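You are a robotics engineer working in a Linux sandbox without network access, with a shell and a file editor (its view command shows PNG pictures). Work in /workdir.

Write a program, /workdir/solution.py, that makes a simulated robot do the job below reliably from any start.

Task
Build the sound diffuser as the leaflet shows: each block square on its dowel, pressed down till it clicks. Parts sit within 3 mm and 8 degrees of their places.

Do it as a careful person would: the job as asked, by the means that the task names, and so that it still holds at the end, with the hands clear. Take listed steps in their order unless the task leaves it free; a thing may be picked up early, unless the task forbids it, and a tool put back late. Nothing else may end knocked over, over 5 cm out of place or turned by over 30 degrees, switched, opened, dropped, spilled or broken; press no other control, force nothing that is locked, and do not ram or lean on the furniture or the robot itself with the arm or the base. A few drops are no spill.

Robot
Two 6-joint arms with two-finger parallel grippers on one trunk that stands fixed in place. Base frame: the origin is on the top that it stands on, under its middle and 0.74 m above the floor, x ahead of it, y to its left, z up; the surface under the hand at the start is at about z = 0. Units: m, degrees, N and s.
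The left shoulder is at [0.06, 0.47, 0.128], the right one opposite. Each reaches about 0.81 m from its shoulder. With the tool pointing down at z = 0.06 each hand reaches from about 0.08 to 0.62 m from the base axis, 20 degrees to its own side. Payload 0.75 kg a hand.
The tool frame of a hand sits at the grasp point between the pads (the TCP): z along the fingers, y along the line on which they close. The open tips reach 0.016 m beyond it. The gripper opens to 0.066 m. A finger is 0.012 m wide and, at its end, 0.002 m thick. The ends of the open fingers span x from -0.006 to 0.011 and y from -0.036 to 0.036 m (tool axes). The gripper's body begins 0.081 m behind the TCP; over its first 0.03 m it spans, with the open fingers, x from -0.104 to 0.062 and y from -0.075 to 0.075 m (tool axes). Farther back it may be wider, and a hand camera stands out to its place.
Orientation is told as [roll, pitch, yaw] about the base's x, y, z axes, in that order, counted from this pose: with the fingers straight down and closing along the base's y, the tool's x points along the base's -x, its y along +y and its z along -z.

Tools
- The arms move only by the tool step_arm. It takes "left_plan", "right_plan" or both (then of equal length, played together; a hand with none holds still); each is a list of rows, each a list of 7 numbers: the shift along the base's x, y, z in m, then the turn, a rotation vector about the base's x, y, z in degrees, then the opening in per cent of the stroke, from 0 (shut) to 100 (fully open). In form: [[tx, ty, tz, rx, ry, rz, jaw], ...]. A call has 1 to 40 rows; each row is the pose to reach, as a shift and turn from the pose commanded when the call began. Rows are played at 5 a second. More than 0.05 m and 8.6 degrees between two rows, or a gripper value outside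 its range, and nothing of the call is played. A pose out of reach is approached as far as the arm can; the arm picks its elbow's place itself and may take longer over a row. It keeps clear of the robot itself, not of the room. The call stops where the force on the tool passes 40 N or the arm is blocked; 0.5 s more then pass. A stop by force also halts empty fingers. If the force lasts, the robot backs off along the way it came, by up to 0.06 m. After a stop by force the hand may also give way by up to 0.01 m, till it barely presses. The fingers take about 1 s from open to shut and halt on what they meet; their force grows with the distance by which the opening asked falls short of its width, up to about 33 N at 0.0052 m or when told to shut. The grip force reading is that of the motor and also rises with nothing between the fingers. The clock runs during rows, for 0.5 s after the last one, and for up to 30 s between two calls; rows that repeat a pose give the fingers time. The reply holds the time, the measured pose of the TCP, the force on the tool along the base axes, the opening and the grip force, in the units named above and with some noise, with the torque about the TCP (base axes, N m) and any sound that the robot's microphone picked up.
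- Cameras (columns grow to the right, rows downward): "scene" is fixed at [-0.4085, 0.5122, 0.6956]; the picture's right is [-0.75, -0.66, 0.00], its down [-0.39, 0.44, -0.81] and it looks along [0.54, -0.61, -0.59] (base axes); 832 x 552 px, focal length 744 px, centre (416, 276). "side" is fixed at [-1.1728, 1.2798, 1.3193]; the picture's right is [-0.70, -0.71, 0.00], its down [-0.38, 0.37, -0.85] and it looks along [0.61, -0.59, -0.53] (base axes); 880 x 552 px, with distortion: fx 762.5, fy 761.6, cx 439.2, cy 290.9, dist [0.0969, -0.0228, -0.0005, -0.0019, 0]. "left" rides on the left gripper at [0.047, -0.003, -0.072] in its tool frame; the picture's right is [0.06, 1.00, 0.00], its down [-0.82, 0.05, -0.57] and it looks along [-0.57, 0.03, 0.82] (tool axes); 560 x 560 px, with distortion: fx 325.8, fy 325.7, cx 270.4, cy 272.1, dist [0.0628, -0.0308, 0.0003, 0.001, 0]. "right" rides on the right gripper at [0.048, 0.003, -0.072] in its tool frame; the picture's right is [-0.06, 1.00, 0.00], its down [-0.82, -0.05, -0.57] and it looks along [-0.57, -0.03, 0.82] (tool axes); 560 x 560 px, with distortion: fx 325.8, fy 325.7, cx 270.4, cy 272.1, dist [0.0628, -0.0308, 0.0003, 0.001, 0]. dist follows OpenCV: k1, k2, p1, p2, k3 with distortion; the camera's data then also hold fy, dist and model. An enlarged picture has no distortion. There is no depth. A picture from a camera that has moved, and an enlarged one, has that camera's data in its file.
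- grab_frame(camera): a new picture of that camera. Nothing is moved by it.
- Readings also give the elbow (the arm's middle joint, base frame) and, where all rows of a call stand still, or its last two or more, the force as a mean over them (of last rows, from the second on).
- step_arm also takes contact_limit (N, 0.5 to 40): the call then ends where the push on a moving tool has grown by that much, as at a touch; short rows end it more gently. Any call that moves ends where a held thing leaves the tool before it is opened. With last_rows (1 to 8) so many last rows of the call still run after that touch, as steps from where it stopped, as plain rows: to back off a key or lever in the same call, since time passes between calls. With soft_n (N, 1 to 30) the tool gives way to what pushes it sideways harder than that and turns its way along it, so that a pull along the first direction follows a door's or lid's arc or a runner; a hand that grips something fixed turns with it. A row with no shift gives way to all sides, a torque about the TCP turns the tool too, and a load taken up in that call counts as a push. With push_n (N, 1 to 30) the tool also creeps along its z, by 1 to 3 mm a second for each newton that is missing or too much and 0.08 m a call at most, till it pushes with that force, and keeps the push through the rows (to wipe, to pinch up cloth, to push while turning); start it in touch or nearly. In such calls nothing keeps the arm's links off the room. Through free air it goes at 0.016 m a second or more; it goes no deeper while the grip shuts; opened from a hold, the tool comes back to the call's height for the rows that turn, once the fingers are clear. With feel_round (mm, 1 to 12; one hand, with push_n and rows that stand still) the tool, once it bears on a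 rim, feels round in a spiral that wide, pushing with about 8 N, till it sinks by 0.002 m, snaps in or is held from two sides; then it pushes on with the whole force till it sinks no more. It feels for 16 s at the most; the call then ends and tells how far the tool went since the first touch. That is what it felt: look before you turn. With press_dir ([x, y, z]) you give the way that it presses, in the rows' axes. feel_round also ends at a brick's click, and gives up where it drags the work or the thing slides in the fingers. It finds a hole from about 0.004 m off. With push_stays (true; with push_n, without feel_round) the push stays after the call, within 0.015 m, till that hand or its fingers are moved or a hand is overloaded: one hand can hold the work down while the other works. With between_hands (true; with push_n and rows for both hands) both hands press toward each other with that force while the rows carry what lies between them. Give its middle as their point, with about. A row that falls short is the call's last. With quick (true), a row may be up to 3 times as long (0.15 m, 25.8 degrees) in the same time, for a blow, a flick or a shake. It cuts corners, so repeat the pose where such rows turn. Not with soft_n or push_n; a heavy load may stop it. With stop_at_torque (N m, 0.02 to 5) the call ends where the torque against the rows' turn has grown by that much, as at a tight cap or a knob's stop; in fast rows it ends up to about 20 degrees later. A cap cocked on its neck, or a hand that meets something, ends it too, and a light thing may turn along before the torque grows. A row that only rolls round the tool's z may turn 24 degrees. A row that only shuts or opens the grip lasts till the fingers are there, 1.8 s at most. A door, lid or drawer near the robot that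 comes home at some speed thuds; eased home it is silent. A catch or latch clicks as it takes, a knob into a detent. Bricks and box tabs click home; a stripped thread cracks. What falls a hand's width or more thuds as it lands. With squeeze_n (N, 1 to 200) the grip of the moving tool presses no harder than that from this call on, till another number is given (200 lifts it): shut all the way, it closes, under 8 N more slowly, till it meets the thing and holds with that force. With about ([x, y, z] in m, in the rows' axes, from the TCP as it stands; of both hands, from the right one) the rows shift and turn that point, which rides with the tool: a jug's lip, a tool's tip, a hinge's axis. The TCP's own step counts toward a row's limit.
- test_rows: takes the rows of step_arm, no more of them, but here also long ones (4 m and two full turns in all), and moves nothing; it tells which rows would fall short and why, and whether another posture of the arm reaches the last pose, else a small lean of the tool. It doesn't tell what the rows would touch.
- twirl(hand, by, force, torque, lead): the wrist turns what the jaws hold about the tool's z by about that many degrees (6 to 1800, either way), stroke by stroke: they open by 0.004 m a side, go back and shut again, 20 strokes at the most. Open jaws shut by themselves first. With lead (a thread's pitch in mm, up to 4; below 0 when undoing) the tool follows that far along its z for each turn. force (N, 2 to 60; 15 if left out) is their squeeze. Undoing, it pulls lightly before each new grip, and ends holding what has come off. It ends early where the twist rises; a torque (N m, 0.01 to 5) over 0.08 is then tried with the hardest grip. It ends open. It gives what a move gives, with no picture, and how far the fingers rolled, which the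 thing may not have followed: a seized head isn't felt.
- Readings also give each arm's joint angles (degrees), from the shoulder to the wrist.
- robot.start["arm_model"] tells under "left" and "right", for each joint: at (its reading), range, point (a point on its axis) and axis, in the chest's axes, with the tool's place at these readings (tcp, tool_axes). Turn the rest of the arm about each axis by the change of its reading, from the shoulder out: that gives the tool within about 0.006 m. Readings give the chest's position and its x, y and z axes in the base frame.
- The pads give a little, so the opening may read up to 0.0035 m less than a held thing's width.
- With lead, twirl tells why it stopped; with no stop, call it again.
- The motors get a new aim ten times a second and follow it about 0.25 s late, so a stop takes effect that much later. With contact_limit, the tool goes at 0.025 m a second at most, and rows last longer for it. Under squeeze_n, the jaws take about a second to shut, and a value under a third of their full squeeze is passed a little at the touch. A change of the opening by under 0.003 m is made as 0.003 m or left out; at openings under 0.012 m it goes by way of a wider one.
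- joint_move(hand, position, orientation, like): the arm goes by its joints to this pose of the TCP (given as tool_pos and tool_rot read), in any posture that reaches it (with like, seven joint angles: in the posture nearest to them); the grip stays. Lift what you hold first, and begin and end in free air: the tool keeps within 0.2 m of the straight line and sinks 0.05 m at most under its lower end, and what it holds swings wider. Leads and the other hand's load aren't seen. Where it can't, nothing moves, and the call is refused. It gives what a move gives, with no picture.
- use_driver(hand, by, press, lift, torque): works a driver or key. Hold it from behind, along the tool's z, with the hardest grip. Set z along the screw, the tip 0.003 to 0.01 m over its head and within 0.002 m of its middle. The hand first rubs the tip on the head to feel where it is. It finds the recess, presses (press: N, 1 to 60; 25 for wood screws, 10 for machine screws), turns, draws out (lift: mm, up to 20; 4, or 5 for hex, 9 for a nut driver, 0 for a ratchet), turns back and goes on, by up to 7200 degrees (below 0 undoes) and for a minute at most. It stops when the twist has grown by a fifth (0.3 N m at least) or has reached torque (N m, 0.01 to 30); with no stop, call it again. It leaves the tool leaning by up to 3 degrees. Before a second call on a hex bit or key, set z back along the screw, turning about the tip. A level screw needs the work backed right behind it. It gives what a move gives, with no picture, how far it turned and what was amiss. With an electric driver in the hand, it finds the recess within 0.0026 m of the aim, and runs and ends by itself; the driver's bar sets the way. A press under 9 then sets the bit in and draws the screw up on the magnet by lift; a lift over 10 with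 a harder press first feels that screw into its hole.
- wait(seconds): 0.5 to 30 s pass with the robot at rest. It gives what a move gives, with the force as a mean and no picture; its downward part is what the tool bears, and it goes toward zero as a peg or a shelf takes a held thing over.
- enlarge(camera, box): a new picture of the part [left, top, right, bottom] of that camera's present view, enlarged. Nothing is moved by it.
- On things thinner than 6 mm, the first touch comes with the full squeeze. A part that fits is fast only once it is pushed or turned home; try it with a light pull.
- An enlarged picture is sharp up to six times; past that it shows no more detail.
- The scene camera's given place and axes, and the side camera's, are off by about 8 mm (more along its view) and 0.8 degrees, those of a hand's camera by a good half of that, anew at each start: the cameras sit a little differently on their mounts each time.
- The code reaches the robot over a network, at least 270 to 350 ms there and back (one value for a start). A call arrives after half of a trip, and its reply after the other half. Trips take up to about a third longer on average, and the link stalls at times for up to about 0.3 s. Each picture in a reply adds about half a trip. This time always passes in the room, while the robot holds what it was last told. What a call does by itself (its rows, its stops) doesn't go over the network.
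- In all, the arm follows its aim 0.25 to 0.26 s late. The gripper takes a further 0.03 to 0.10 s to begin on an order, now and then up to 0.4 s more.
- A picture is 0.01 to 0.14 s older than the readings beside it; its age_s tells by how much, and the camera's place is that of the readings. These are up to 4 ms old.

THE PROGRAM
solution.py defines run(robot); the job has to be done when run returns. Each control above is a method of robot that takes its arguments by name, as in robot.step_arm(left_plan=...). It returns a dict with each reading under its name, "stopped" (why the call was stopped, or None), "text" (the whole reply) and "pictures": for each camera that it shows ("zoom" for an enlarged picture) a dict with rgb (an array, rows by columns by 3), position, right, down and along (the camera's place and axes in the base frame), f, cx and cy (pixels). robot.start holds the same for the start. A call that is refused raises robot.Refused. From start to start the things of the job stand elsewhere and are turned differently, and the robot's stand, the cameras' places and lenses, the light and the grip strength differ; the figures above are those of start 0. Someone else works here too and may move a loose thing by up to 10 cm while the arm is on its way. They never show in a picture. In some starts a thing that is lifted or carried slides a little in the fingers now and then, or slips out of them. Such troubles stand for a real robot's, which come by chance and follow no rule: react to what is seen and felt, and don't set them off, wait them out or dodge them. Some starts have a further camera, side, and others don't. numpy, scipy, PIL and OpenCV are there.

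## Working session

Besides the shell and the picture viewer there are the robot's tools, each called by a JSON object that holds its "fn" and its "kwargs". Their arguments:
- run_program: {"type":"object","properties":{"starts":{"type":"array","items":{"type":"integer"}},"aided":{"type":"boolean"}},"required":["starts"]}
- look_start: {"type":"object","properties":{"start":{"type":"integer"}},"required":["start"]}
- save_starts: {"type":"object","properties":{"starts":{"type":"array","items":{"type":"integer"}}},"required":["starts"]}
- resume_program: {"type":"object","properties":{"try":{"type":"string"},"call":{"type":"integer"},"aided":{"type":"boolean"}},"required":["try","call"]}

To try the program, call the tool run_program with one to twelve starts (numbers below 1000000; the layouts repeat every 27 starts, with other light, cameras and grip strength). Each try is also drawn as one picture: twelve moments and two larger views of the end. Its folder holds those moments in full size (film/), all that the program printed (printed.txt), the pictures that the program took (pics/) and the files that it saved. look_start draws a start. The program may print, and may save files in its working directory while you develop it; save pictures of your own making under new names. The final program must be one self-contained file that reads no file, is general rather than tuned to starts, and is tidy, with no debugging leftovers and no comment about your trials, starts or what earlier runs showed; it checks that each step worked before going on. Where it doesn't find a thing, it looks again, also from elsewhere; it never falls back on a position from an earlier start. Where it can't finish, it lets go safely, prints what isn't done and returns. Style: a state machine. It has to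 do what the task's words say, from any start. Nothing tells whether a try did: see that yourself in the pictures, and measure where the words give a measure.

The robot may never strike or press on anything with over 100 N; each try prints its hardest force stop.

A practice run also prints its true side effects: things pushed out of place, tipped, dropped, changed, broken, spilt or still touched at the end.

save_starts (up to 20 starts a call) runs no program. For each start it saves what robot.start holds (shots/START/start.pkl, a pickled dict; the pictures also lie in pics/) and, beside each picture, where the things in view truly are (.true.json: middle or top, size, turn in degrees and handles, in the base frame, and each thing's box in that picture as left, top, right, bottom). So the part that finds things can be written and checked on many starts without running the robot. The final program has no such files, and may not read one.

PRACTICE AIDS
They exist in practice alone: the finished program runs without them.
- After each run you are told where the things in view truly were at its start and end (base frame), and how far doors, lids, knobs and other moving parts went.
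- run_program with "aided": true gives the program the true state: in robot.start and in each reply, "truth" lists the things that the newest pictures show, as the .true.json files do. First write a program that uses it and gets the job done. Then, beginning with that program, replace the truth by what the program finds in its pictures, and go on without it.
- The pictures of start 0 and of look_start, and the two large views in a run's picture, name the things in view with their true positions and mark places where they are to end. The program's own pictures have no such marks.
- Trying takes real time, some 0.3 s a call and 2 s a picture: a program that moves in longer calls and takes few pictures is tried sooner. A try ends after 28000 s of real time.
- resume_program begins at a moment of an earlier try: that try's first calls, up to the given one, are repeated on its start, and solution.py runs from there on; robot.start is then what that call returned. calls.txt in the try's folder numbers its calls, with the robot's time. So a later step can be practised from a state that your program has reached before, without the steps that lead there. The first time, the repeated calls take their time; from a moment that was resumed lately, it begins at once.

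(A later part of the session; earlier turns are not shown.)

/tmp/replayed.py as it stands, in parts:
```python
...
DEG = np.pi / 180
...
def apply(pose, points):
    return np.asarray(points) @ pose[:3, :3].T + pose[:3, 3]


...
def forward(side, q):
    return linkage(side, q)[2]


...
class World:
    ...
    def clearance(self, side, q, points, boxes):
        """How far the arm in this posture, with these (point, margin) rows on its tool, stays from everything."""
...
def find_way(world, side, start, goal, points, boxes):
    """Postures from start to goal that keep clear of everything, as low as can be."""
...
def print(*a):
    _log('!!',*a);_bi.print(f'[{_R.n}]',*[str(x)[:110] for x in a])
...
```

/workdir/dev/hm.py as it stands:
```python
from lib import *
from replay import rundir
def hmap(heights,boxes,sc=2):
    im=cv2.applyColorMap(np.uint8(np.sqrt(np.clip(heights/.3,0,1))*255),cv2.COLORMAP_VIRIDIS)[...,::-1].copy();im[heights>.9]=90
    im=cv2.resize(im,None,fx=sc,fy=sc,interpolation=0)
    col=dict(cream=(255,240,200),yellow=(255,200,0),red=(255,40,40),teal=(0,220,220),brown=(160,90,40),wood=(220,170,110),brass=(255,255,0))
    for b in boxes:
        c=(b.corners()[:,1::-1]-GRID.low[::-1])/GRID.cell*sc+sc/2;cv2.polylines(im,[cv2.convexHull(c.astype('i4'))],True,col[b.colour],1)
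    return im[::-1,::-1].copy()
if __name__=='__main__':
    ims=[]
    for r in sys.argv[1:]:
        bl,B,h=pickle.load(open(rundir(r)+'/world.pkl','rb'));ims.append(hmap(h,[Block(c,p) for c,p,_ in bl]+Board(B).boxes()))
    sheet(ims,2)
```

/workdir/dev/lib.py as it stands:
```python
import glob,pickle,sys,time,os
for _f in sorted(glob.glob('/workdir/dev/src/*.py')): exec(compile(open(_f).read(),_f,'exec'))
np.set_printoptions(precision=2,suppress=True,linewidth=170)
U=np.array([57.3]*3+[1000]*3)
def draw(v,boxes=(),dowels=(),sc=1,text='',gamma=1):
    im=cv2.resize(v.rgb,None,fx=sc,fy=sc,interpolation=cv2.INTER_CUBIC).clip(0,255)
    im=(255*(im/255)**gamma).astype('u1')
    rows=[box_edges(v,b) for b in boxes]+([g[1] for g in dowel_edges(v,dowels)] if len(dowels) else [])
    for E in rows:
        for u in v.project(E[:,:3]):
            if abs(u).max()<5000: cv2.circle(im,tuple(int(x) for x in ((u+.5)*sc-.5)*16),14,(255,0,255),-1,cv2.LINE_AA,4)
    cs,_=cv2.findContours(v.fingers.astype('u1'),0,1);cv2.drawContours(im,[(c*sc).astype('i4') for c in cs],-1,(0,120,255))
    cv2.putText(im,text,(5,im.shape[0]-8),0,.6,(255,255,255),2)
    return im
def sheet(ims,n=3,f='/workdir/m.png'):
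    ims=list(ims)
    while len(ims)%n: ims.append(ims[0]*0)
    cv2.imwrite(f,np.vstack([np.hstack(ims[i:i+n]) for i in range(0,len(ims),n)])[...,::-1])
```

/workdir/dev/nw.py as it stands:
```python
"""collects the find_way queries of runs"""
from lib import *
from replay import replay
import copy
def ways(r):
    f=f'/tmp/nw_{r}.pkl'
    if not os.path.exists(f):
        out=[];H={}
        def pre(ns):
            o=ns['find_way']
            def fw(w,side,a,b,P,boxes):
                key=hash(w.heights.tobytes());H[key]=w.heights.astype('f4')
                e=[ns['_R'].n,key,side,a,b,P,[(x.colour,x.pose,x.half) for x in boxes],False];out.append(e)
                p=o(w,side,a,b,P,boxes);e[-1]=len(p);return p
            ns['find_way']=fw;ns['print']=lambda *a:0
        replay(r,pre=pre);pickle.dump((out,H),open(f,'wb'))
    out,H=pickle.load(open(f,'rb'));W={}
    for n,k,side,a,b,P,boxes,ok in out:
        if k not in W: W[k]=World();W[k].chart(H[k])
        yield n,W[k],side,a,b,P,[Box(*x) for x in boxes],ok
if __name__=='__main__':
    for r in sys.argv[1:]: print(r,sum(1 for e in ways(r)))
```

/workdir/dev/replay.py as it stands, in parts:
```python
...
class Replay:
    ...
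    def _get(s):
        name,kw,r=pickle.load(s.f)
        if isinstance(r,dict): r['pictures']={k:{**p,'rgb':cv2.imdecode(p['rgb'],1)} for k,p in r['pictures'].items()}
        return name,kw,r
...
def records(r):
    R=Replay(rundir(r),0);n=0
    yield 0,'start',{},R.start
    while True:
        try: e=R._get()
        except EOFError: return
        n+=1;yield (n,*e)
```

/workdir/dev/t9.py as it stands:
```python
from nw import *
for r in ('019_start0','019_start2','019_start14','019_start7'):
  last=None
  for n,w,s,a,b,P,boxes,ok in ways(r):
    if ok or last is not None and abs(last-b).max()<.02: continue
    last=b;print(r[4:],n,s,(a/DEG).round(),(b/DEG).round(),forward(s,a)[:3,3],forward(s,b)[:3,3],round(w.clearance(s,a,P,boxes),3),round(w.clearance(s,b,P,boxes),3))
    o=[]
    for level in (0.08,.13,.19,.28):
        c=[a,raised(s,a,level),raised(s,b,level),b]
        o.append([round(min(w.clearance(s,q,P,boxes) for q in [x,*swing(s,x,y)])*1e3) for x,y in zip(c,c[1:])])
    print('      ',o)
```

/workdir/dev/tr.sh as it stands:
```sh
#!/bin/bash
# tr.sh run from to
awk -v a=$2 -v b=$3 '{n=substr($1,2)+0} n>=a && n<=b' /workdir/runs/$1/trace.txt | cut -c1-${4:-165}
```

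View /workdir/runs/019_start0/film.png

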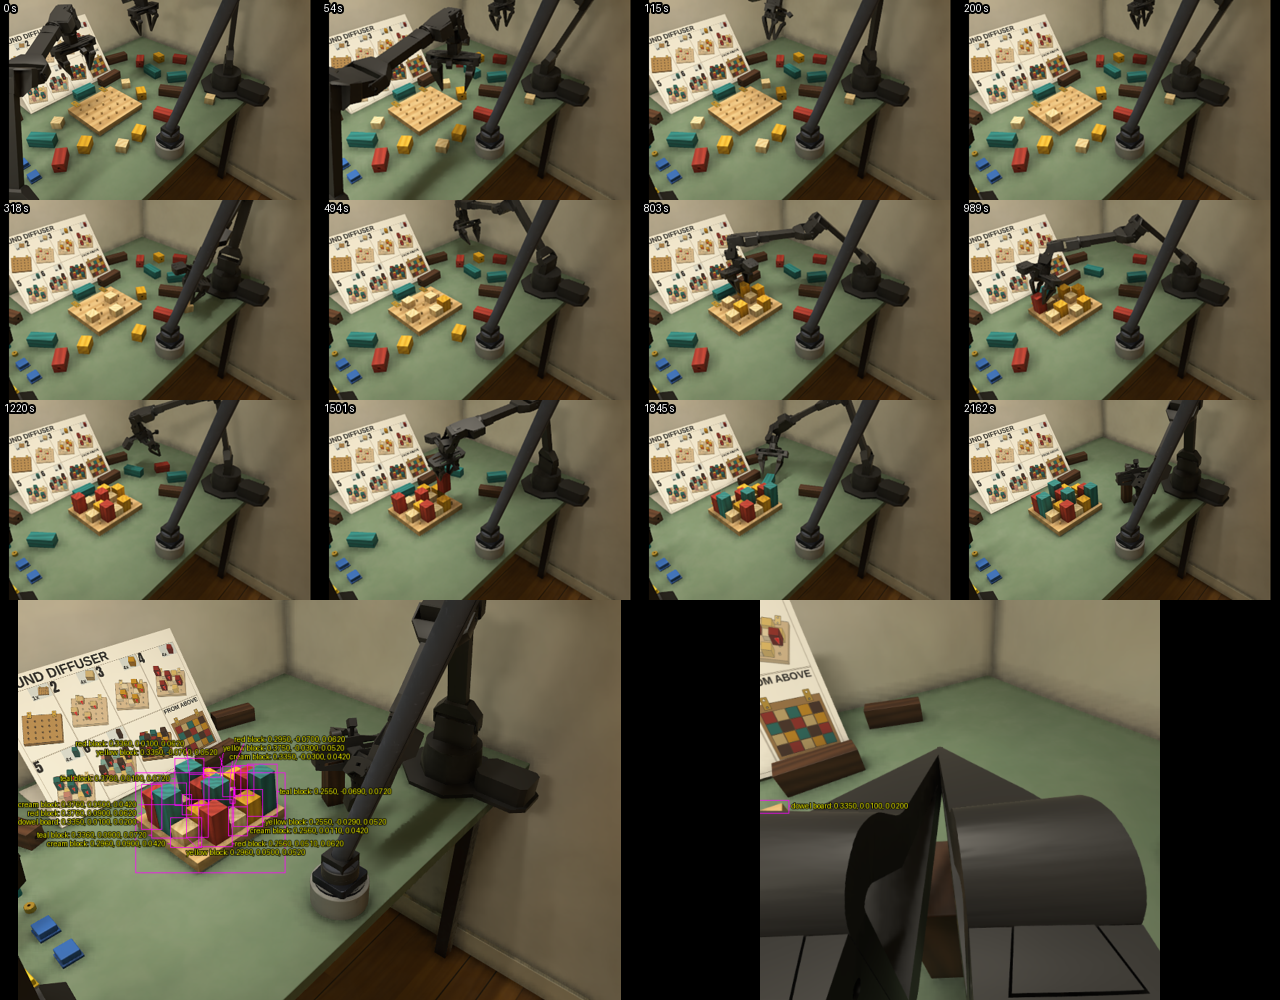

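```bash
cd /workdir/dev; for s in 0 1 2 3 7 14; do echo == $s; cat ../runs/019_start$s/printed.txt | head -20; done; python3 t9.py
```

```text
== 0
[184] approach: no free way for the left arm
[278] approach: no free way for the left arm
[357] approach: no free way for the left arm
[441] approach: no free way for the right arm
[537] approach: no free way for the right arm
[601] approach: no free way for the right arm
[752] insert: the red block doesn't go down
[1000] set_down: stopped in row 5 (right hand): the force on the tool passed its limit at 47 N (the readings are from
[1020] set_down: stopped in row 5 (right hand): the force on the tool passed its limit at 45 N (the readings are from
[1039] set_down: stopped in row 5 (right hand): the force on the tool passed its limit at 51 N (the readings are from
[1058] set_down: stopped in row 5 (right hand): the force on the tool passed its limit at 54 N (the readings are from
[1077] set_down: stopped in row 5 (right hand): the force on the tool passed its limit at 46 N (the readings are from
[1096] set_down: stopped in row 5 (right hand): the force on the tool passed its limit at 51 N (the readings are from
[1097] recover: stopped in row 6 (right hand): the held thing left the tool; the commanded pose is now the measured o
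seated 16 cpu 181
== 1
[6] study: the left arm saw the board too seldom
[44] choose: no way to take a cream block
[68] choose: no way to take a cream block
[77] choose: no way to take a cream block
[86] choose: no way to take a cream block
[95] choose: no way to take a cream block
[104] choose: no way to take a cream block
[113] choose: no way to take a cream block
[122] choose: no way to take a cream block
[131] choose: no way to take a cream block
[140] choose: no way to take a cream block
[163] choose: no way to take a cream block
[172] choose: no way to take a cream block
[181] choose: no way to take a cream block
seated 0 cpu 51
== 2
[166] approach: no free way for the left arm
[454] take: stopped in row 5 (left hand): the held thing left the tool; the commanded pose is now the measured one
[498] peek: no free way for the left arm
[507] peek: no free way for the left arm
[516] peek: no free way for the left arm
[525] peek: no free way for the left arm
[534] peek: no free way for the left arm
[543] peek: no free way for the left arm
[552] peek: no free way for the left arm
[561] peek: no free way for the left arm
[570] peek: no free way for the left arm
[579] peek: no free way for the left arm
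[588] peek: no free way for the left arm
[597] peek: no free way for the left arm
seated 10 cpu 162
== 3
[155] release: the board isn't where it was
[158] set_down: stopped in row 14 (left hand): the held thing left the tool; the commanded pose is now the measured 
[208] line_up: the board isn't where it was
[226] line_up: the board isn't where it was
[244] line_up: the board isn't where it was
[262] line_up: the board isn't where it was
[282] line_up: the board isn't where it was
[300] line_up: the board isn't where it was
[318] line_up: the board isn't where it was
[336] line_up: the board isn't where it was
[354] line_up: the board isn't where it was
[372] line_up: the board isn't where it was
[391] line_up: the board isn't where it was
[409] line_up: the board isn't where it was
seated 2 cpu 39
== 7
[313] take: can't see how the yellow block sits in the fingers
[317] set_down: can't see how the yellow block sits in the fingers
[335] take: can't see how the yellow block sits in the fingers
[339] set_down: can't see how the yellow block sits in the fingers
[343] set_down: can't see how the yellow block sits in the fingers
[347] set_down: can't see how the yellow block sits in the fingers
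[351] set_down: can't see how the yellow block sits in the fingers
[883] set_down: no free way for the left arm
[1015] line_up: stopped in row 10 (right hand): the held thing left the tool; the commanded pose is now the measured 
[1039] set_down: stopped in row 5 (right hand): the force on the tool passed its limit at 46 N (the readings are from
[1134] set_down: stopped in row 5 (right hand): the force on the tool passed its limit at 55 N (the readings are from
seated 20 cpu 180
== 14
[331] approach: no free way for the right arm
[341] approach: no free way for the right arm
[367] approach: no free way for the right arm
[377] approach: no free way for the right arm
[387] approach: no free way for the right arm
[399] take: no free way for the right arm
[411] take: no free way for the right arm
[423] take: no free way for the right arm
[435] take: no free way for the right arm
[452] set_down: no free way for the right arm
[535] peek: the red block isn't where it was
[1125] insert: the brown block doesn't go down
[1127] set_down: no free way for the left arm
seated 20 cpu 207
start0 184 left [ -7. -22. 110.   0.  92.  -7.] [-65. -22. 140.   7.  38. 165.] [0.3  0.44 0.24] [0.2  0.22 0.1 ] 0.004 0.042
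       [[4, -3, 42], [4, -3, 42], [4, 4, 42], [4, 4, 42]]
start0 357 left [-52.  13. 116. -51.  70. 125.] [ -7. -22. 110.   0.  92.  -7.] [0.16 0.11 0.08] [0.3  0.44 0.24] 0.015 0.004
       [[15, -4, 4], [15, -2, 4], [15, 2, 4], [15, 4, 4]]
start0 441 right [  62.   43.   52.   19.  114. -145.] [112.   3. 119. -45.  70. 117.] [ 0.22 -0.05  0.12] [ 0.06 -0.13  0.11] 0.025 0.013
       [[25, -118, 13], [25, -104, 13], [25, -3, 4], [25, -14, 4]]
start0 494 left [ -7. -22. 110.   0.  92.  -7.] [-30.  15. 106. -16.  89. 155.] [0.3  0.44 0.24] [0.29 0.27 0.08] 0.004 0.03
       [[4, -2, 30], [4, -3, 30], [4, 4, 30], [4, 4, 30]]
start0 494 left [ -7. -22. 110.   0.  92.  -7.] [-27.  20.  92. -15.  99. 155.] [0.3  0.44 0.24] [0.34 0.27 0.11] 0.004 0.057
       [[4, 4, 57], [4, 4, 57], [4, 4, 57], [4, 4, 57]]
start0 494 left [ -7. -22. 110.   0.  92.  -7.] [-34.   5. 114. -12.  80. 150.] [0.3  0.44 0.24] [0.27 0.27 0.09] 0.004 0.045
       [[4, -7, 45], [4, -2, 45], [4, 4, 45], [4, 4, 45]]
start0 537 right [  3.  14. 101. -10.  86. 156.] [112.   3. 119. -45.  70. -63.] [ 0.4  -0.48  0.1 ] [ 0.06 -0.13  0.11] 0.046 0.013
       [[46, -50, 13], [46, -30, 13], [46, 4, 4], [46, 4, 4]]
start0 601 right [ 27.  16.  96. -16.  93. -30.] [-19.  -8. 143.  56.  52.  63.] [ 0.38 -0.36  0.11] [ 0.34 -0.43  0.08] 0.057 0.025
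       [[57, 4, 25], [57, 33, 25], [57, 4, 4], [57, 19, 4]]
start2 166 left [-58.  36.  64. -13.  65.  38.] [ -7. -22. 110.   0.  92.  -7.] [ 0.33 -0.04  0.09] [0.3  0.44 0.24] 0.016 0.004
       [[16, -78, 4], [16, -76, 4], [16, -72, 4], [16, -30, 4]]
start14 331 right [  76.   23.   94.   24.   89. -140.] [ 96.   0. 113.   0.  67.  37.] [ 0.07 -0.1   0.08] [ 0.02 -0.14  0.11] 0.036 0.056
       [[36, -150, 56], [36, -115, 56], [36, -58, 56], [36, 4, 4]]
start14 341 right [87.  4. 95.  4. 91. 26.] [  96.    0.  113.    0.   67. -143.] [ 0.07 -0.12  0.18] [ 0.02 -0.14  0.11] 0.044 0.057
       [[44, -141, 57], [44, -130, 57], [44, -80, 57], [44, 4, 4]]
start14 367 right [  79.    4.  119.   18.   61. -110.] [118.  12. 112. -37.  81. -48.] [ 0.07 -0.14  0.07] [ 0.02 -0.14  0.09] 0.014 0.046
       [[14, 4, 46], [14, 4, 46], [14, 4, 4], [14, 4, 4]]
start14 377 right [  66.   25.   66.   12.  105. -142.] [121.  17. 111. -41.  85. 138.] [ 0.19 -0.07  0.19] [ 0.01 -0.14  0.08] 0.119 0.044
       [[119, -446, 44], [119, -393, 44], [119, -308, 4], [119, -154, -370]]
start14 387 right [ 64.  -6. 100.   2.  82. -26.] [113.   8. 113. -32.  76. 126.] [ 0.2  -0.16  0.22] [ 0.03 -0.14  0.1 ] 0.162 0.047
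       [[162, 4, 47], [162, 4, 47], [162, 4, 4], [162, 4, 4]]
start14 399 right [107.   3. 114. -24.  72. -64.] [102.   6. 119. -26.  64. -64.] [ 0.04 -0.14  0.1 ] [ 0.07 -0.14  0.07] 0.05 0.004
       [[50, 4, 4], [50, 4, 4], [4, 16, 4], [4, 106, -38]]
start14 402 right [107.  -2. 106. -23.  83. -69.] [ 95.  -3. 103. -10.  81. -83.] [ 0.04 -0.14  0.17] [ 0.06 -0.13  0.18] 0.115 0.06
       [[115, 4, 60], [115, 4, 60], [115, 4, 60], [4, 64, 60]]
start14 402 right [107.  -2. 106. -23.  83. -69.] [ 93.  -4.  95. -10.  90. -87.] [ 0.04 -0.14  0.17] [ 0.07 -0.13  0.23] 0.115 0.152
       [[115, 17, 152], [115, 17, 152], [115, 4, 152], [4, 78, 152]]
start14 411 right [  78.   27.   70.    6.  103. -161.] [114.  16. 117. -45.  78. 137.] [ 0.12 -0.05  0.15] [ 0.06 -0.14  0.06] 0.099 0.004
       [[99, -321, 4], [99, -264, 4], [99, -206, 4], [99, -25, -225]]
start14 423 right [ 73.  -8. 110.   5.  77. -78.] [114.  16. 117. -45.  78. -43.] [ 0.14 -0.17  0.17] [ 0.06 -0.14  0.06] 0.12 0.004
       [[120, 4, 4], [120, 4, 4], [120, 4, 4], [120, 4, -224]]
start14 435 right [  69.   19.   81.   12.   96. -141.] [107.   9. 118. -34.  69. 125.] [ 0.16 -0.09  0.15] [ 0.07 -0.14  0.07] 0.093 0.004
       [[93, -53, 4], [93, -16, 4], [93, 4, 4], [93, 28, -117]]
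start14 452 right [102.   6. 119. -26.  63. -64.] [116.  26. 115. -56.  87. 144.] [ 0.07 -0.14  0.06] [ 0.08 -0.13  0.06] 0.004 0.004
       [[4, -343, 4], [4, -309, 4], [4, -249, -247], [-60, -159, -261]]
start14 1127 left [-77.  14.  86.  33.  74. -86.] [-65.  44.  47.   3.  56.  -6.] [0.27 0.06 0.18] [ 0.35 -0.12  0.13] 0.001 0.025
       [[1, -18, 25], [1, -18, 25], [1, -15, 25], [-1, 33, 25]]
start7 883 left [ -9.  18.  99. -13.  63. -90.] [ -4.  30. 107. -62.  98. 142.] [0.47 0.37 0.06] [0.37 0.27 0.09] 0.008 0.023
       [[2, -31, 23], [8, -62, -62], [8, -22, -65], [8, 31, -40]]
```

```bash
cd /workdir/dev; ./tr.sh 019_start0 975 1060 200; echo; ./tr.sh 019_start7 995 1150 200 | grep -v -e foot -e settle -e push -e ' board'
```

```text
[975 1897]  hold fits1 sup0.98 n59 [-0.  -1.   0.1 -0.1  0.   0.1]
[975 1897]  board fits7 sup0.71 n150 [ 0.1 -0.1  0.1  0.1  0.2  0.2]
[978 1902]    settle 3 0.82
[979 1904]    foot [0.3 1.5 4.8]
[980 1907]    < step_arm ['heard: snap'] None
[980 1907]    push 18 [0.5, 0.8, 18.3] [ 1.   0.  -0.9]
[982 1908]  hold fits1 sup1.00 n54 [ 0.1 -0.4 -0.  -0.3 -0.1 -0.1]
[982 1908]  board fits7 sup0.69 n127 [-0.  -0.4  0.1  0.4 -0.1 -0.6]
[982 1908]    foot [ 0.2  1.3 -0.3]
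[982 1908] SEATED teal [ 0.2  1.3 -0.3] [-0.  -1.  -0.3]
[985 1914] MOVE brown [ 196 -255   18] z[-0.88 -0.47  0.  ] yaw-152 h0.4 right lean-66 d42 0.2 2.47 None [ 212. -220.   55.] cpu156
[988 1926]  seen fits2 sup1.00 n43 [-0.1  0.3 -0.1  0.8 -0.1  0.9] 2.6
[988 1926] MOVE brown [ 197 -255   19] z[-0.88 -0.47  0.01] yaw-152 h2.6 right lean-66 d42 0.18 2.47 None [ 200. -248.   55.] cpu158
[991 1931]  seen fits2 sup1.00 n43 [-0.1 -0.   0.1  0.4 -0.   0.6] 3.3
[994 1942]    settle 0 0.38
[997 1945]  hold fits1 sup0.88 n101 [ 0.4 -0.3  0.3 -1.4  0.  -0.1]
[999 1950]  hold fits29 sup1.00 n112 [ -0.3 -37.2  -0.4  -1.5   0.1 -11.6]
[1000 1953]    < step_arm [] stopped in row 5 (right hand): the force on the tool passed its limit at 47 N (the readings are from after the stop); the commanded pose is now the measured one
[1000 1953] !! set_down: stopped in row 5 (right hand): the force on the tool passed its limit at 47 N (the readings are from after the stop); the commanded pose is now the measured one
[1004 1962]  hold fits1 sup0.99 n111 [-0.4 -0.2 -0.1  0.4  0.1  0. ]
[1008 1971] MOVE brown [ 197 -255   19] z[-0.5  -0.87  0.  ] yaw-120 h3.3 right lean-66 d42 0.41 2.47 None [ 200. -248.   55.] cpu162
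[1011 1977]  seen fits2 sup0.99 n70 [-0.6  0.2 -0.   0.5 -0.9  1.2] 2.0
[1014 1984]    settle 1 0.62
[1017 1987]  hold fits1 sup0.83 n96 [-0.3 -0.4 -0.1  0.2  0.2 -0.1]
[1019 1993]  hold fits29 sup1.00 n112 [ -0.2 -32.1   0.4  -1.   -0.1  -9.8]
[1020 1995]    < step_arm [] stopped in row 5 (right hand): the force on the tool passed its limit at 45 N (the readings are from after the stop); the commanded pose is now the measured one
[1020 1995] !! set_down: stopped in row 5 (right hand): the force on the tool passed its limit at 45 N (the readings are from after the stop); the commanded pose is now the measured one
[1024 2004]  hold fits1 sup1.00 n112 [-0.3  0.  -0.1 -0.1  0.1  0. ]
[1028 2013] MOVE brown [ 196 -255   19] z[-0.5  -0.87  0.  ] yaw-120 h2.0 right lean-66 d42 0.41 2.47 None [ 212. -220.   55.] cpu166
[1031 2019]  seen fits2 sup1.00 n71 [-0.6  0.2 -0.   0.7 -0.3  1.1] 2.0
[1033 2024]    settle 0 1.28
[1036 2028]  hold fits1 sup0.87 n101 [ 0.1 -0.3  0.5  0.8  0.1 -0.3]
[1038 2033]  hold fits29 sup0.96 n120 [ -1.2 -25.4  -0.3  -2.1   0.6  -7.5]
[1039 2036]    < step_arm [] stopped in row 5 (right hand): the force on the tool passed its limit at 51 N (the readings are from after the stop); the commanded pose is now the measured one
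[1039 2036] !! set_down: stopped in row 5 (right hand): the force on the tool passed its limit at 51 N (the readings are from after the stop); the commanded pose is now the measured one
[1043 2045]  hold fits1 sup0.90 n111 [ 1.2 -0.5 -0.  -0.3 -0.3  0.1]
[1047 2054] MOVE brown [ 197 -255   19] z[-0.5  -0.87  0.  ] yaw-120 h2.0 right lean-66 d42 0.41 2.48 None [ 228. -192.   55.] cpu171
[1050 2060]  seen fits2 sup0.86 n69 [-0.4  0.3  0.1  0.3 -0.9  0.9] 2.0
[1052 2065]    settle 0 1.04
[1055 2068]  hold fits1 sup0.84 n97 [ 0.4 -0.2  0.2  0.2  0.1 -0.3]
[1057 2074]  hold fits29 sup0.98 n119 [ -0.2 -20.8  -0.2  -1.8   0.1  -6.1]
[1058 2077]    < step_arm [] stopped in row 5 (right hand): the force on the tool passed its limit at 54 N (the readings are from after the stop); the commanded pose is now the measured one
[1058 2077] !! set_down: stopped in row 5 (right hand): the force on the tool passed its limit at 54 N (the readings are from after the stop); the commanded pose is now the measured one

[999 1946]  hold fits1 sup0.93 n94 [ 0.3 -0.6  0.3 -2.4 -0.3 -0.1]
[1001 1952]  hold fits1 sup0.92 n93 [ 0.  -0.1  0.1 -0.1  0.   0.4]
[1005 1960] MOVE brown [ 327 -316   55] z[0. 0. 1.] yaw-60 h3.3 right lean18 d16 0.08 0.17 (2, 3) [328.5  -4.6  83.4] cpu152
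[1008 1966]  seen fits2 sup0.96 n52 [-0.2  0.1 -0.4 -0.1  0.5  0.7] 4.4
[1014 1975]  hold fits1 sup0.93 n84 [-0.1  0.2  0.  -0.5 -0.1 -0.2]
[1015 1979]    < step_arm ['heard: thud'] stopped in row 10 (right hand): the held thing left the tool; the commanded pose is now the measured one
[1015 1979] !! line_up: stopped in row 10 (right hand): the held thing left the tool; the commanded pose is now the measured one
[1024 1995] MOVE brown [ 264 -321   19] z[-0.74 -0.67  0.  ] yaw-138 h0.5 right lean-66 d42 0.41 2.81 None [ 268. -308.   55.] cpu155
[1026 2002]  seen fits2 sup0.94 n72 [-0.2 -0.   0.3  2.4 -0.2  0.6] 1.9
[1026 2002] MOVE brown [ 267 -322   19] z[-0.74 -0.68  0.  ] yaw-137 h1.9 right lean-66 d42 0.4 2.79 None [ 268. -152.   55.] cpu156
[1029 2007]  seen fits2 sup0.93 n55 [-0.3 -0.3 -0.3 -0.3  0.1 -0.4] 1.9
[1036 2022]  hold fits1 sup0.88 n95 [-0.7  0.   0.5 -1.6 -0.3 -0.6]
[1038 2028]  hold fits29 sup0.99 n115 [  0.9 -17.2  -0.3  -1.1   0.1  -5.8]
[1039 2030]    < step_arm [] stopped in row 5 (right hand): the force on the tool passed its limit at 46 N (the readings are from after the stop); the commanded pose is now the measured one
[1039 2030] !! set_down: stopped in row 5 (right hand): the force on the tool passed its limit at 46 N (the readings are from after the stop); the commanded pose is now the measured one
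[1043 2040]  hold fits1 sup0.94 n107 [ 0.  -0.   0.  -0.1 -0.   0. ]
[1047 2048] MOVE brown [ 143 -316   18] z[-0.14  0.99 -0.  ] yaw98 h1.1 right lean48 d42 0.03 2.76 None [ 192. -164.   55.] cpu159
[1050 2054]  seen fits2 sup1.00 n70 [ 0.5 -0.2  0.2  0.6  1.6  2.2] 1.1
[1055 2062]  hold fits1 sup0.94 n89 [-0.2  1.6 -0.2 -1.1 -0.2  0.3]
[1057 2070]  hold fits1 sup0.97 n94 [ 0.4 -1.2  0.4  0.3 -0.1 -0.4]
[1061 2077] MOVE brown [ 193 -164   55] z[0. 0. 1.] yaw180 h1.1 right lean33 d27 0.19 0.13 (3, 0) [299.6 118.6  83.6] cpu159
[1064 2081]  seen fits2 sup1.00 n53 [-0.1 -0.1  0.2 -1.  -1.2  0.5] 3.1
[1070 2092]  hold fits1 sup0.91 n100 [ 0.5  0.3 -0.1 -1.2 -0.4 -0.2]
[1072 2096]  hold fits1 sup0.99 n109 [-0.  -0.1 -0.   0.2  0.   0.1]
[1074 2099]  hold fits1 sup0.99 n109 [ 0.  0. -0. -0.  0.  0.]
[1077 2104]  hold fits1 sup1.00 n66 [-0.  -0.6 -0.1 -0.5 -0.   0.2]
[1082 2114]    < step_arm ['heard: snap'] None
[1084 2116]  hold fits1 sup0.95 n56 [-0.3 -0.8 -0.2 -1.3  0.1 -0. ]
[1084 2116] SEATED brown [-1.1  1.   0.9] [ 0.8 -0.  -0.5]
[1087 2122] MOVE brown [471 348  55] z[0. 0. 1.] yaw30 h1.4 left lean18 d16 0.14 0.14 (2, 3) [327.4  -5.5  83.2] cpu162
[1091 2133]  seen fits2 sup1.00 n56 [ 0.2  0.1 -0.   1.   1.1 -0.9] 4.5
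[1097 2142]  hold fits1 sup0.99 n93 [ 0.5 -0.1  0.1 -0.3 -1.1 -1.3]
[1099 2147]  hold fits1 sup0.97 n91 [-0.1  0.5 -0.1 -0.2  0.   0.1]
[1101 2150]  hold fits1 sup0.87 n82 [ 0.2 -0.2  0.6  0.1 -0.1 -0. ]
[1107 2160]  hold fits1 sup1.00 n59 [-0.2  0.6 -0.4  0.5  0.1 -0.3]
[1113 2169]  hold fits1 sup0.91 n52 [-0.6  0.2  0.8  0.2  0.6 -0.2]
[1117 2178]    < step_arm ['heard: snap'] None
[1119 2179]  hold fits1 sup0.92 n49 [ 0.2 -0.2 -0.3 -0.3 -0.2 -0.1]
[1119 2179] SEATED brown [ 0.2 -1.8  0.1] [-0.9 -0.  -0.3]
[1122 2185] MOVE brown [ 267 -321   19] z[-0.87 -0.5   0.  ] yaw-150 h1.9 right lean-66 d42 0.41 3.05 None [ 320. -156.   55.] cpu166
[1126 2195]  seen fits2 sup0.98 n58 [-0.3  0.   0.2 -0.8 -0.   0.3] 1.9
[1131 2207]  hold fits1 sup0.90 n98 [ 0.3 -0.3  0.9 -1.2 -0.5 -0.4]
[1133 2212]  hold fits29 sup0.98 n116 [  0.1 -25.4  -0.7  -1.5   0.3  -7.8]
[1134 2215]    < step_arm [] stopped in row 5 (right hand): the force on the tool passed its limit at 55 N (the readings are from after the stop); the commanded pose is now the measured one
[1134 2215] !! set_down: stopped in row 5 (right hand): the force on the tool passed its limit at 55 N (the readings are from after the stop); the commanded pose is now the measured one
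[1138 2224]  hold fits1 sup0.89 n102 [-0.2  1.3 -0.  -3.7 -0.   1. ]
[1142 2232] MOVE brown [ 265 -321   19] z[-0.87 -0.5   0.  ] yaw-150 h1.9 right lean-78 d42 0.11 5.56 None [ 272. -296.   19.] cpu173
[1145 2241]  seen fits2 sup0.96 n77 [-0.5  0.2 -0.2 -0.5  0.1  1. ] 1.9
```

```bash
cd /workdir/dev; for s in 0 2 7 14; do echo == $s; awk '/MOVE/{m=$0} / hold /{split($0,a,"\\[");gsub(/\]/,"",a[3]);split(a[3],v," "); if (v[2]>4||v[2]<-4||v[4]>3||v[4]<-3||v[6]>3||v[6]<-3) {print substr(m,1,120); print "      ",$0}}' ../runs/019_start$s/trace.txt; done
```

```text
== 0
[107 234] MOVE cream [121 103  14] z[0. 0. 1.] yaw29 h3.7 left lean18 d16 0.33 0.28 (1, 3) [336.8 -31.   43.4] cpu17
       [131 271]  hold fits29 sup0.90 n65 [-0.5 -0.7 -0.  -4.3 -0.2 -6.1]
[988 1926] MOVE brown [ 197 -255   19] z[-0.88 -0.47  0.01] yaw-152 h2.6 right lean-66 d42 0.18 2.47 None [ 200. -248.  
       [999 1950]  hold fits29 sup1.00 n112 [ -0.3 -37.2  -0.4  -1.5   0.1 -11.6]
[1008 1971] MOVE brown [ 197 -255   19] z[-0.5  -0.87  0.  ] yaw-120 h3.3 right lean-66 d42 0.41 2.47 None [ 200. -248. 
       [1019 1993]  hold fits29 sup1.00 n112 [ -0.2 -32.1   0.4  -1.   -0.1  -9.8]
[1028 2013] MOVE brown [ 196 -255   19] z[-0.5  -0.87  0.  ] yaw-120 h2.0 right lean-66 d42 0.41 2.47 None [ 212. -220. 
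       [1038 2033]  hold fits29 sup0.96 n120 [ -1.2 -25.4  -0.3  -2.1   0.6  -7.5]
[1047 2054] MOVE brown [ 197 -255   19] z[-0.5  -0.87  0.  ] yaw-120 h2.0 right lean-66 d42 0.41 2.48 None [ 228. -192. 
       [1057 2074]  hold fits29 sup0.98 n119 [ -0.2 -20.8  -0.2  -1.8   0.1  -6.1]
[1066 2096] MOVE brown [ 197 -255   19] z[-0.5  -0.87  0.  ] yaw-120 h2.0 right lean-66 d42 0.41 2.48 None [ 220. -208. 
       [1076 2116]  hold fits29 sup1.00 n108 [  0.  -27.8   0.4  -1.3  -0.2  -8.3]
[1085 2137] MOVE brown [ 199 -256   19] z[-0.5  -0.87  0.  ] yaw-120 h2.0 right lean-66 d42 0.42 2.47 None [ 212. -228. 
       [1095 2157]  hold fits29 sup1.00 n110 [ -0.2 -32.2   0.8  -1.8  -0.2  -9.4]
== 2
[247 499] MOVE yellow [148 141  25] z[0. 0. 1.] yaw180 h2.9 right lean18 d29 0.01 0.06 (1, 4) [327.4 -82.7  52.3] cpu37
       [259 528]  hold fits1 sup0.94 n78 [ 0.1  4.6 -0.1  1.1  0.   3.6]
== 7
[146 290] MOVE cream [ 227 -345   15] z[-0.  0.  1.] yaw25 h1.5 right lean26 d15 0.53 0.33 (0, 1) [417.2  68.9  43. ] cp
       [166 328]  hold fits29 sup0.70 n48 [-0.  -0.7 -0.2 -4.1  0.  -3.7]
[302 593] MOVE yellow [597 373  17] z[0.72 0.69 0.  ] yaw44 h1.3 left lean90 d25 1.98 8.57 None [228. 260.  19.] cpu39
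       [321 633]  hold fits29 sup0.43 n49 [ 1.6 -0.1  0.1 -1.7  1.8 -7.5]
[403 796] MOVE red [340 223  17] z[ 1.  -0.1 -0. ] yaw-6 h1.1 left lean48 d27 0.05 2.48 None [388. 220.  35.] cpu56
       [413 818]  hold fits29 sup0.99 n84 [-0.1  1.   0.5  2.5  0.1  3.5]
[1026 2002] MOVE brown [ 267 -322   19] z[-0.74 -0.68  0.  ] yaw-137 h1.9 right lean-66 d42 0.4 2.79 None [ 268. -152.  
       [1038 2028]  hold fits29 sup0.99 n115 [  0.9 -17.2  -0.3  -1.1   0.1  -5.8]
[1122 2185] MOVE brown [ 267 -321   19] z[-0.87 -0.5   0.  ] yaw-150 h1.9 right lean-66 d42 0.41 3.05 None [ 320. -156. 
       [1133 2212]  hold fits29 sup0.98 n116 [  0.1 -25.4  -0.7  -1.5   0.3  -7.8]
[1122 2185] MOVE brown [ 267 -321   19] z[-0.87 -0.5   0.  ] yaw-150 h1.9 right lean-66 d42 0.41 3.05 None [ 320. -156. 
       [1138 2224]  hold fits1 sup0.89 n102 [-0.2  1.3 -0.  -3.7 -0.   1. ]
[1157 2264] MOVE brown [ 271 -296   19] z[1. 0. 0.] yaw0 h1.9 right lean48 d42 0.04 3.02 None [ 280. -152.   55.] cpu175
       [1168 2290]  hold fits29 sup0.91 n90 [ 3.  -4.9 -1.1 -0.7 -1.2 10.1]
== 14
[213 457] MOVE yellow [205 258  18] z[-0.93  0.37 -0.  ] yaw159 h1.5 left lean-48 d19 0.78 2.56 None [192. 236.  25.] cp
       [223 481]  hold fits1 sup0.96 n72 [-0.2  4.3  0.3  1.  -0.1  1. ]
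[444 944] MOVE yellow [  79 -143   19] z[-1.    0.01  0.01] yaw180 h3.7 right lean66 d19 2.0 3.44 None [  92. -132.   25
       [458 983]  hold fits29 sup0.41 n26 [-0.   1.8 -0.2  6.5  0.   7. ]
[499 1071] MOVE red [ 171 -132   35] z[0. 0. 1.] yaw180 h2.0 right lean18 d16 0.11 0.1 (0, 0) [234.6  96.5  63.8] cpu97
       [510 1093]  hold fits29 sup0.95 n72 [ 0.2  0.4  0.3  1.5 -0.1  3.7]
[1135 2371] MOVE brown [ 351 -129   55] z[0. 0. 1.] yaw-90 h4.3 right lean40 d13 0.34 0.42 (1, 1) [275.1  58.1  83.8] cp
       [1199 2485]  hold fits29 sup0.92 n44 [-0.5 -0.7  0.7 -0.1  0.5  3.9]
```

```bash
cd /workdir/dev; cat > t11.py <<'E'
from nw import *
for r,ns in (('019_start0',(997,1017,1036)),('019_start7',(1036,1131))):
  for n,w,s,a,b,P,boxes,ok in ways(r):
    if n in ns:
        p=find_way(w,s,a,b,P,boxes)
        print(r,n,len(p),(a/DEG).round(),(b/DEG).round())
        print('  low',[round(apply(forward(s,q),P[-98:,:3])[:,2].min()*1e3) for q in [a,*p]])
        print('  tcp',[round(forward(s,q)[2,3]*1e3) for q in [a,*p]])
        print('  clr',[round(w.clearance(s,q,P,boxes)*1e3) for q in [a,*p]])
E
python3 t11.py; sed -n 996,1002p ../runs/019_start0/calls.txt | cut -c1-200
cat > t12.py <<'E'
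from lib import *
from replay import records
r=sys.argv[1];ns=[int(x) for x in sys.argv[2].split(',')];ims=[]
for n,name,kw,rep in records(r):
    if n in ns:
        if rep['pictures']: ims.append(cv2.putText(np.ascontiguousarray(list(rep['pictures'].values())[0]['rgb']),str(n),(5,550),0,.7,(255,255,255),2))
        else: print(n,name,rep['text'][:700])
    if n>=max(ns): break
if ims: sheet(ims,min(3,len(ims)))
E
python3 t12.py 019_start0 991,997,998,999
```

```text
019_start0 997 18 [ 73. -23. 150. -26.  39.  63.] [ 22.  14. 124.  47.  94.  31.]
  low [35, 22, 11, 0, -9, -17, -23, -28, -31, -32, -31, -28, -24, -17, -9, 1, 12, 25, 25]
  tcp [65, 59, 53, 48, 45, 42, 41, 40, 41, 44, 47, 52, 57, 64, 72, 80, 89, 99, 99]
  clr [-632, 22, 11, 0, -9, -17, -23, -28, -31, -32, -31, -28, -24, -17, -9, 1, 12, 25, 25]
019_start0 1017 20 [ 56. -28. 153.   2.  32.  -5.] [ 95.  13. 127. -49.  92. -32.]
  low [34, 23, 13, 4, -4, -11, -17, -22, -25, -26, -27, -26, -23, -20, -15, -9, -2, 6, 15, 25, 25]
  tcp [64, 59, 55, 51, 48, 46, 45, 45, 45, 47, 49, 52, 56, 61, 66, 72, 78, 84, 91, 98, 98]
  clr [-643, -637, 13, 4, -4, -11, -17, -22, -25, -26, -27, -26, -23, -20, -15, -9, -2, 6, 15, 25, 25]
019_start0 1036 20 [ 56. -28. 153.   2.  32.  -5.] [ 25.  18. 119.  49.  94.  34.]
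  low [33, 23, 15, 7, 0, -6, -11, -15, -18, -20, -20, -19, -17, -14, -10, -5, 2, 9, 17, 25, 25]
  tcp [64, 61, 58, 55, 53, 52, 52, 52, 53, 54, 57, 59, 63, 67, 71, 76, 81, 86, 92, 97, 97]
  clr [-643, 23, 15, 7, 0, -6, -11, -15, -18, -20, -20, -19, -17, -14, -10, -5, 2, 9, 17, 25, 25]
019_start7 1036 21 [ 32. -28. 154.   7.  32. -16.] [ 27.  16. 121.  70.  75.  44.]
  low [34, 27, 21, 15, 9, 4, -1, -5, -8, -10, -11, -12, -12, -10, -8, -4, 0, 5, 11, 18, 25, 25]
  tcp [63, 61, 59, 58, 57, 57, 57, 57, 58, 60, 62, 64, 67, 70, 73, 77, 81, 86, 90, 95, 99, 99]
  clr [-642, -637, 21, 15, 9, 4, -1, -5, -8, -10, -11, -12, -12, -10, -8, -4, 0, 5, 11, 18, 25, 25]
019_start7 1131 20 [ 40. -27. 154.  -9.  31.  17.] [ 22.  22. 112.  67.  79.  46.]
  low [28, 21, 13, 6, 0, -5, -10, -14, -17, -19, -20, -19, -17, -14, -10, -5, 1, 8, 16, 25, 25]
  tcp [60, 58, 56, 54, 53, 52, 52, 52, 53, 55, 57, 59, 63, 66, 71, 76, 81, 86, 92, 98, 98]
  clr [-640, -634, -629, 6, 0, -5, -10, -14, -17, -19, -20, -19, -17, -14, -10, -5, 1, 8, 16, 25, 25]
996 1945.2 s step_arm
997 1945.5 s grab_frame
998 1950.5 s step_arm
999 1950.8 s grab_frame
1000 1953.3 s step_arm
1001 1955.7 s step_arm
1002 1956.7 s joint_move
998 step_arm time_s: 1950.5
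left_tool_pos: [0.3016, 0.4464, 0.2389]
left_tool_rot: [3.1, -0.2, 2.5]
left_wrist_force: [0.4, 0.4, 0.1]
left_torque: [-0.01, 0.0, 0.01]
left_finger_gap: 0.0469
left_grasp_force: 0.1
left_joint angles: [8.1, -21.8, 0.0, 109.9, -3.0, 92.3, 10.5]
left_elbow: [0.0041, 0.478, 0.429]
right_tool_pos: [0.2086, -0.2558, 0.0942]
right_tool_rot: [-4.4, 65.2, -33.3]
right_wrist_force: [0.8, 0.5, -1.7]
right_torque: [0.02, -0.02, -0.03]
right_finger_gap: 0.037
right_grasp_force: 33.9
right_joint angles: [22.5, 15.0, 0.0, 123.6, 45.0, 93.8, 33.0]
right_elbow: [0.1849, -0.418, 0.402]
right joints allow a turn about the tool's z of: [140.0, -200.0]
chest position: [0.0002, -0.0, 0.1279]
che
```

View /workdir/m.png

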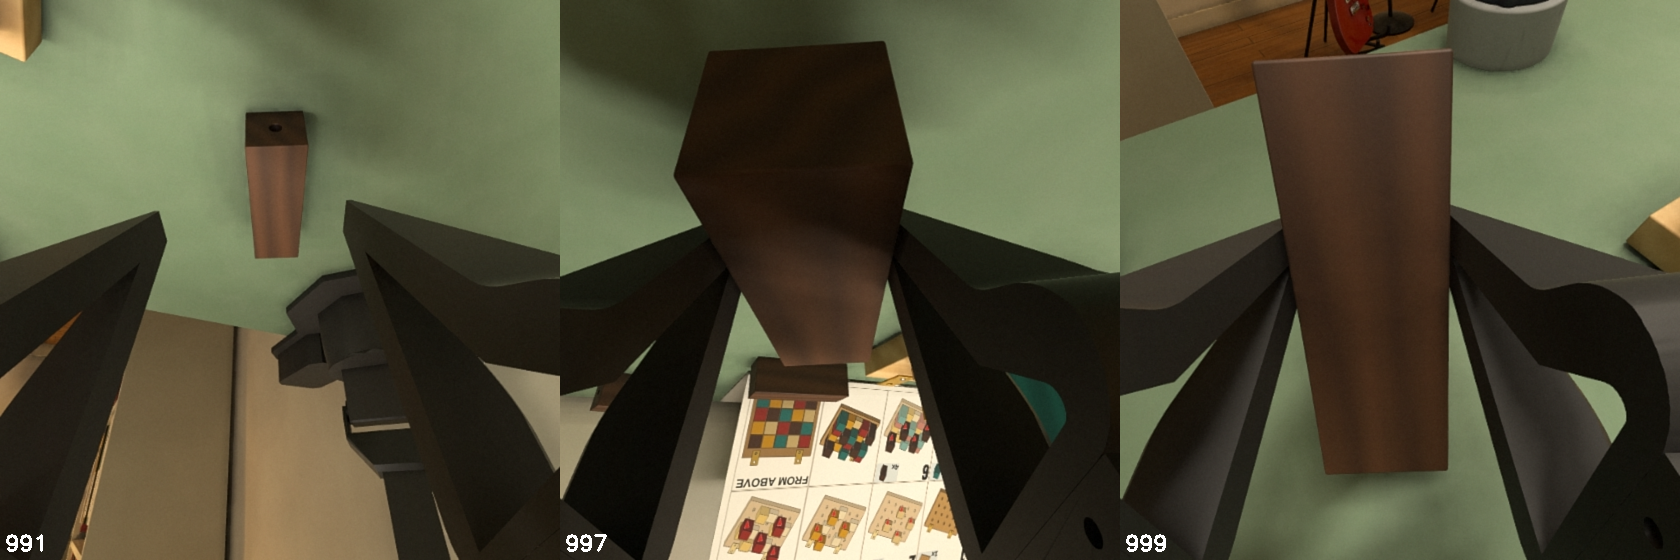

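```bash
cd /workdir/dev; python3 hm.py 019_start0 019_start2 019_start3 019_start7 019_start14 015_start16
```

```text
(no output)
```

View /workdir/m.png

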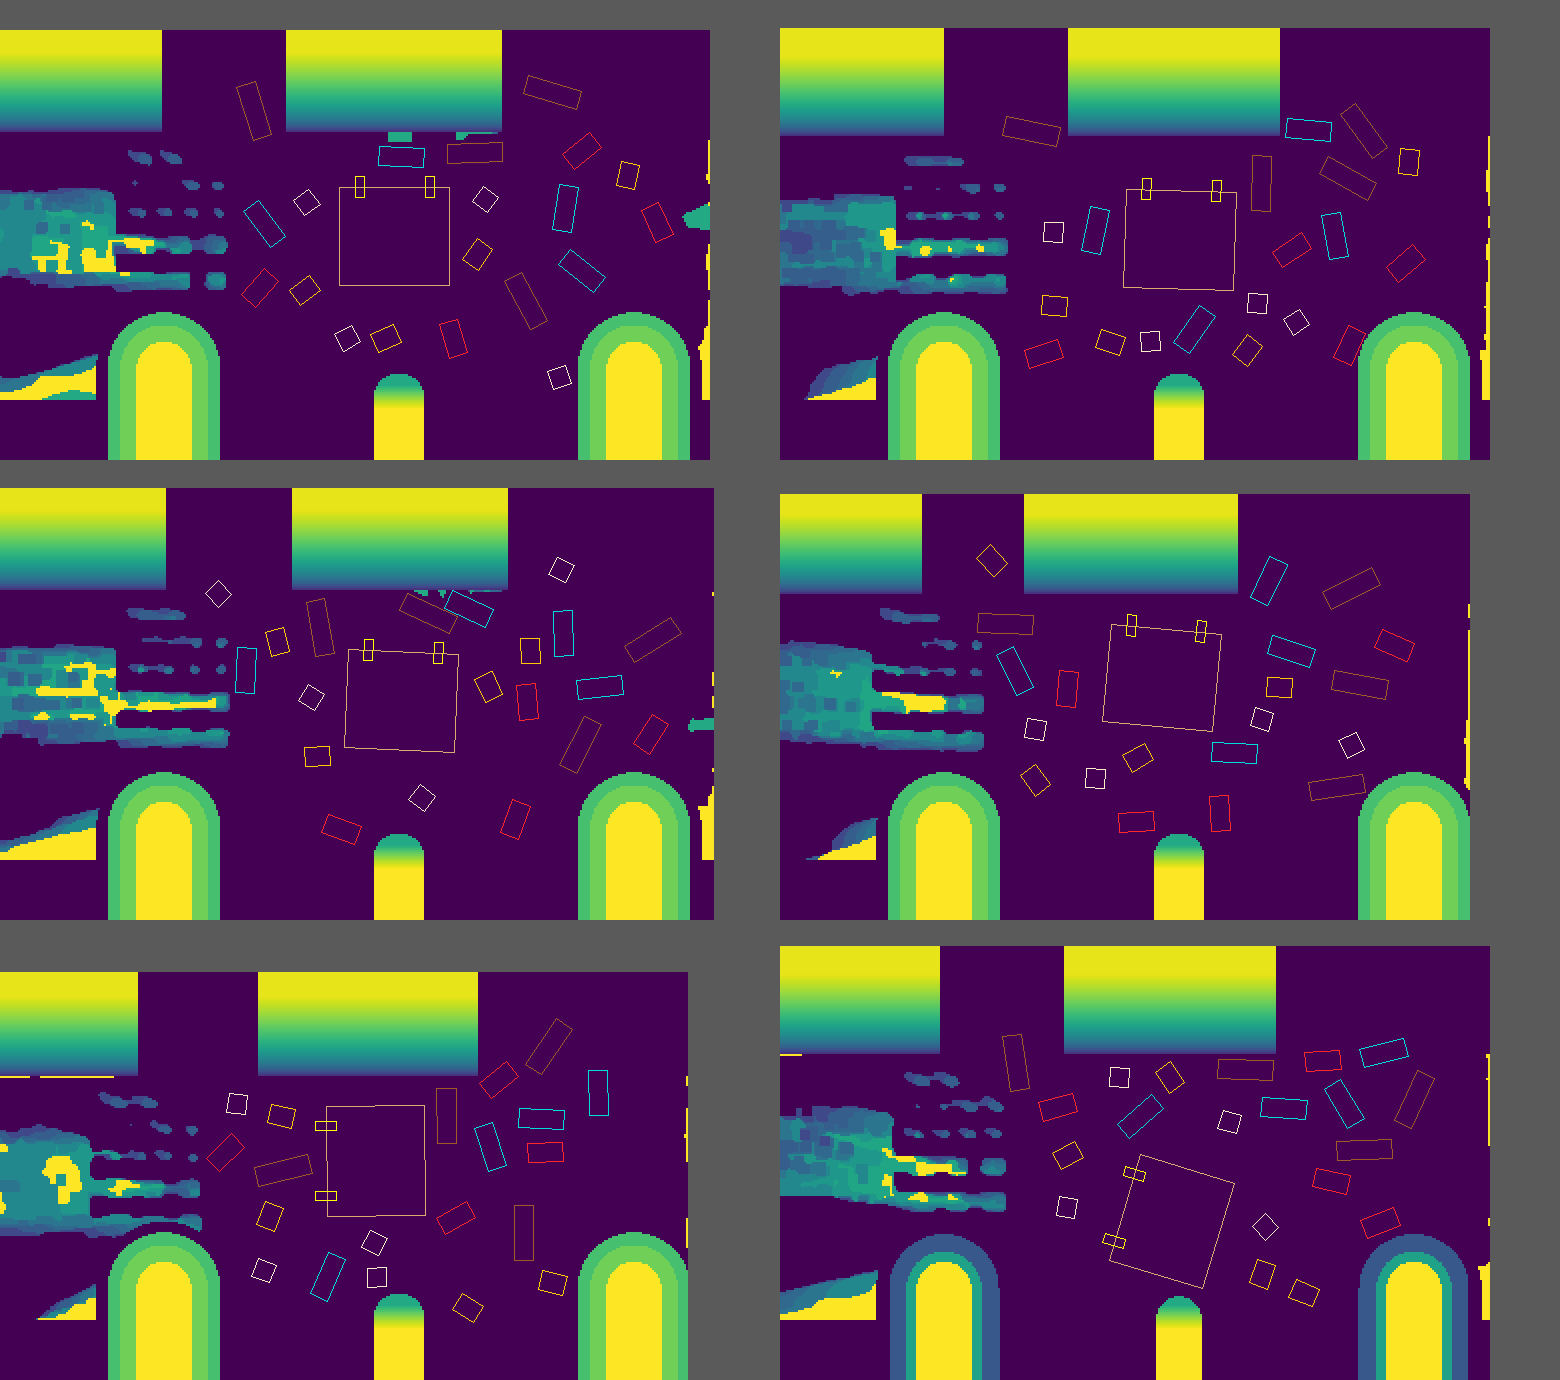

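```bash
cd /workdir/dev; cat > t13.py <<'E'
from lib import *
ims=[]
for s in range(20):
    f=glob.glob(f'/workdir/shots/{s}/pics/*scene.png')[0];im=cv2.imread(f)[:440,:700,::-1]
    ims.append(cv2.putText(cv2.resize(im,None,fx=.62,fy=.62,interpolation=cv2.INTER_AREA),str(s),(5,25),0,.9,(255,255,0),2))
sheet(ims,4,'/workdir/m2.png')
E
python3 t13.py
```

```text
(no output)
```

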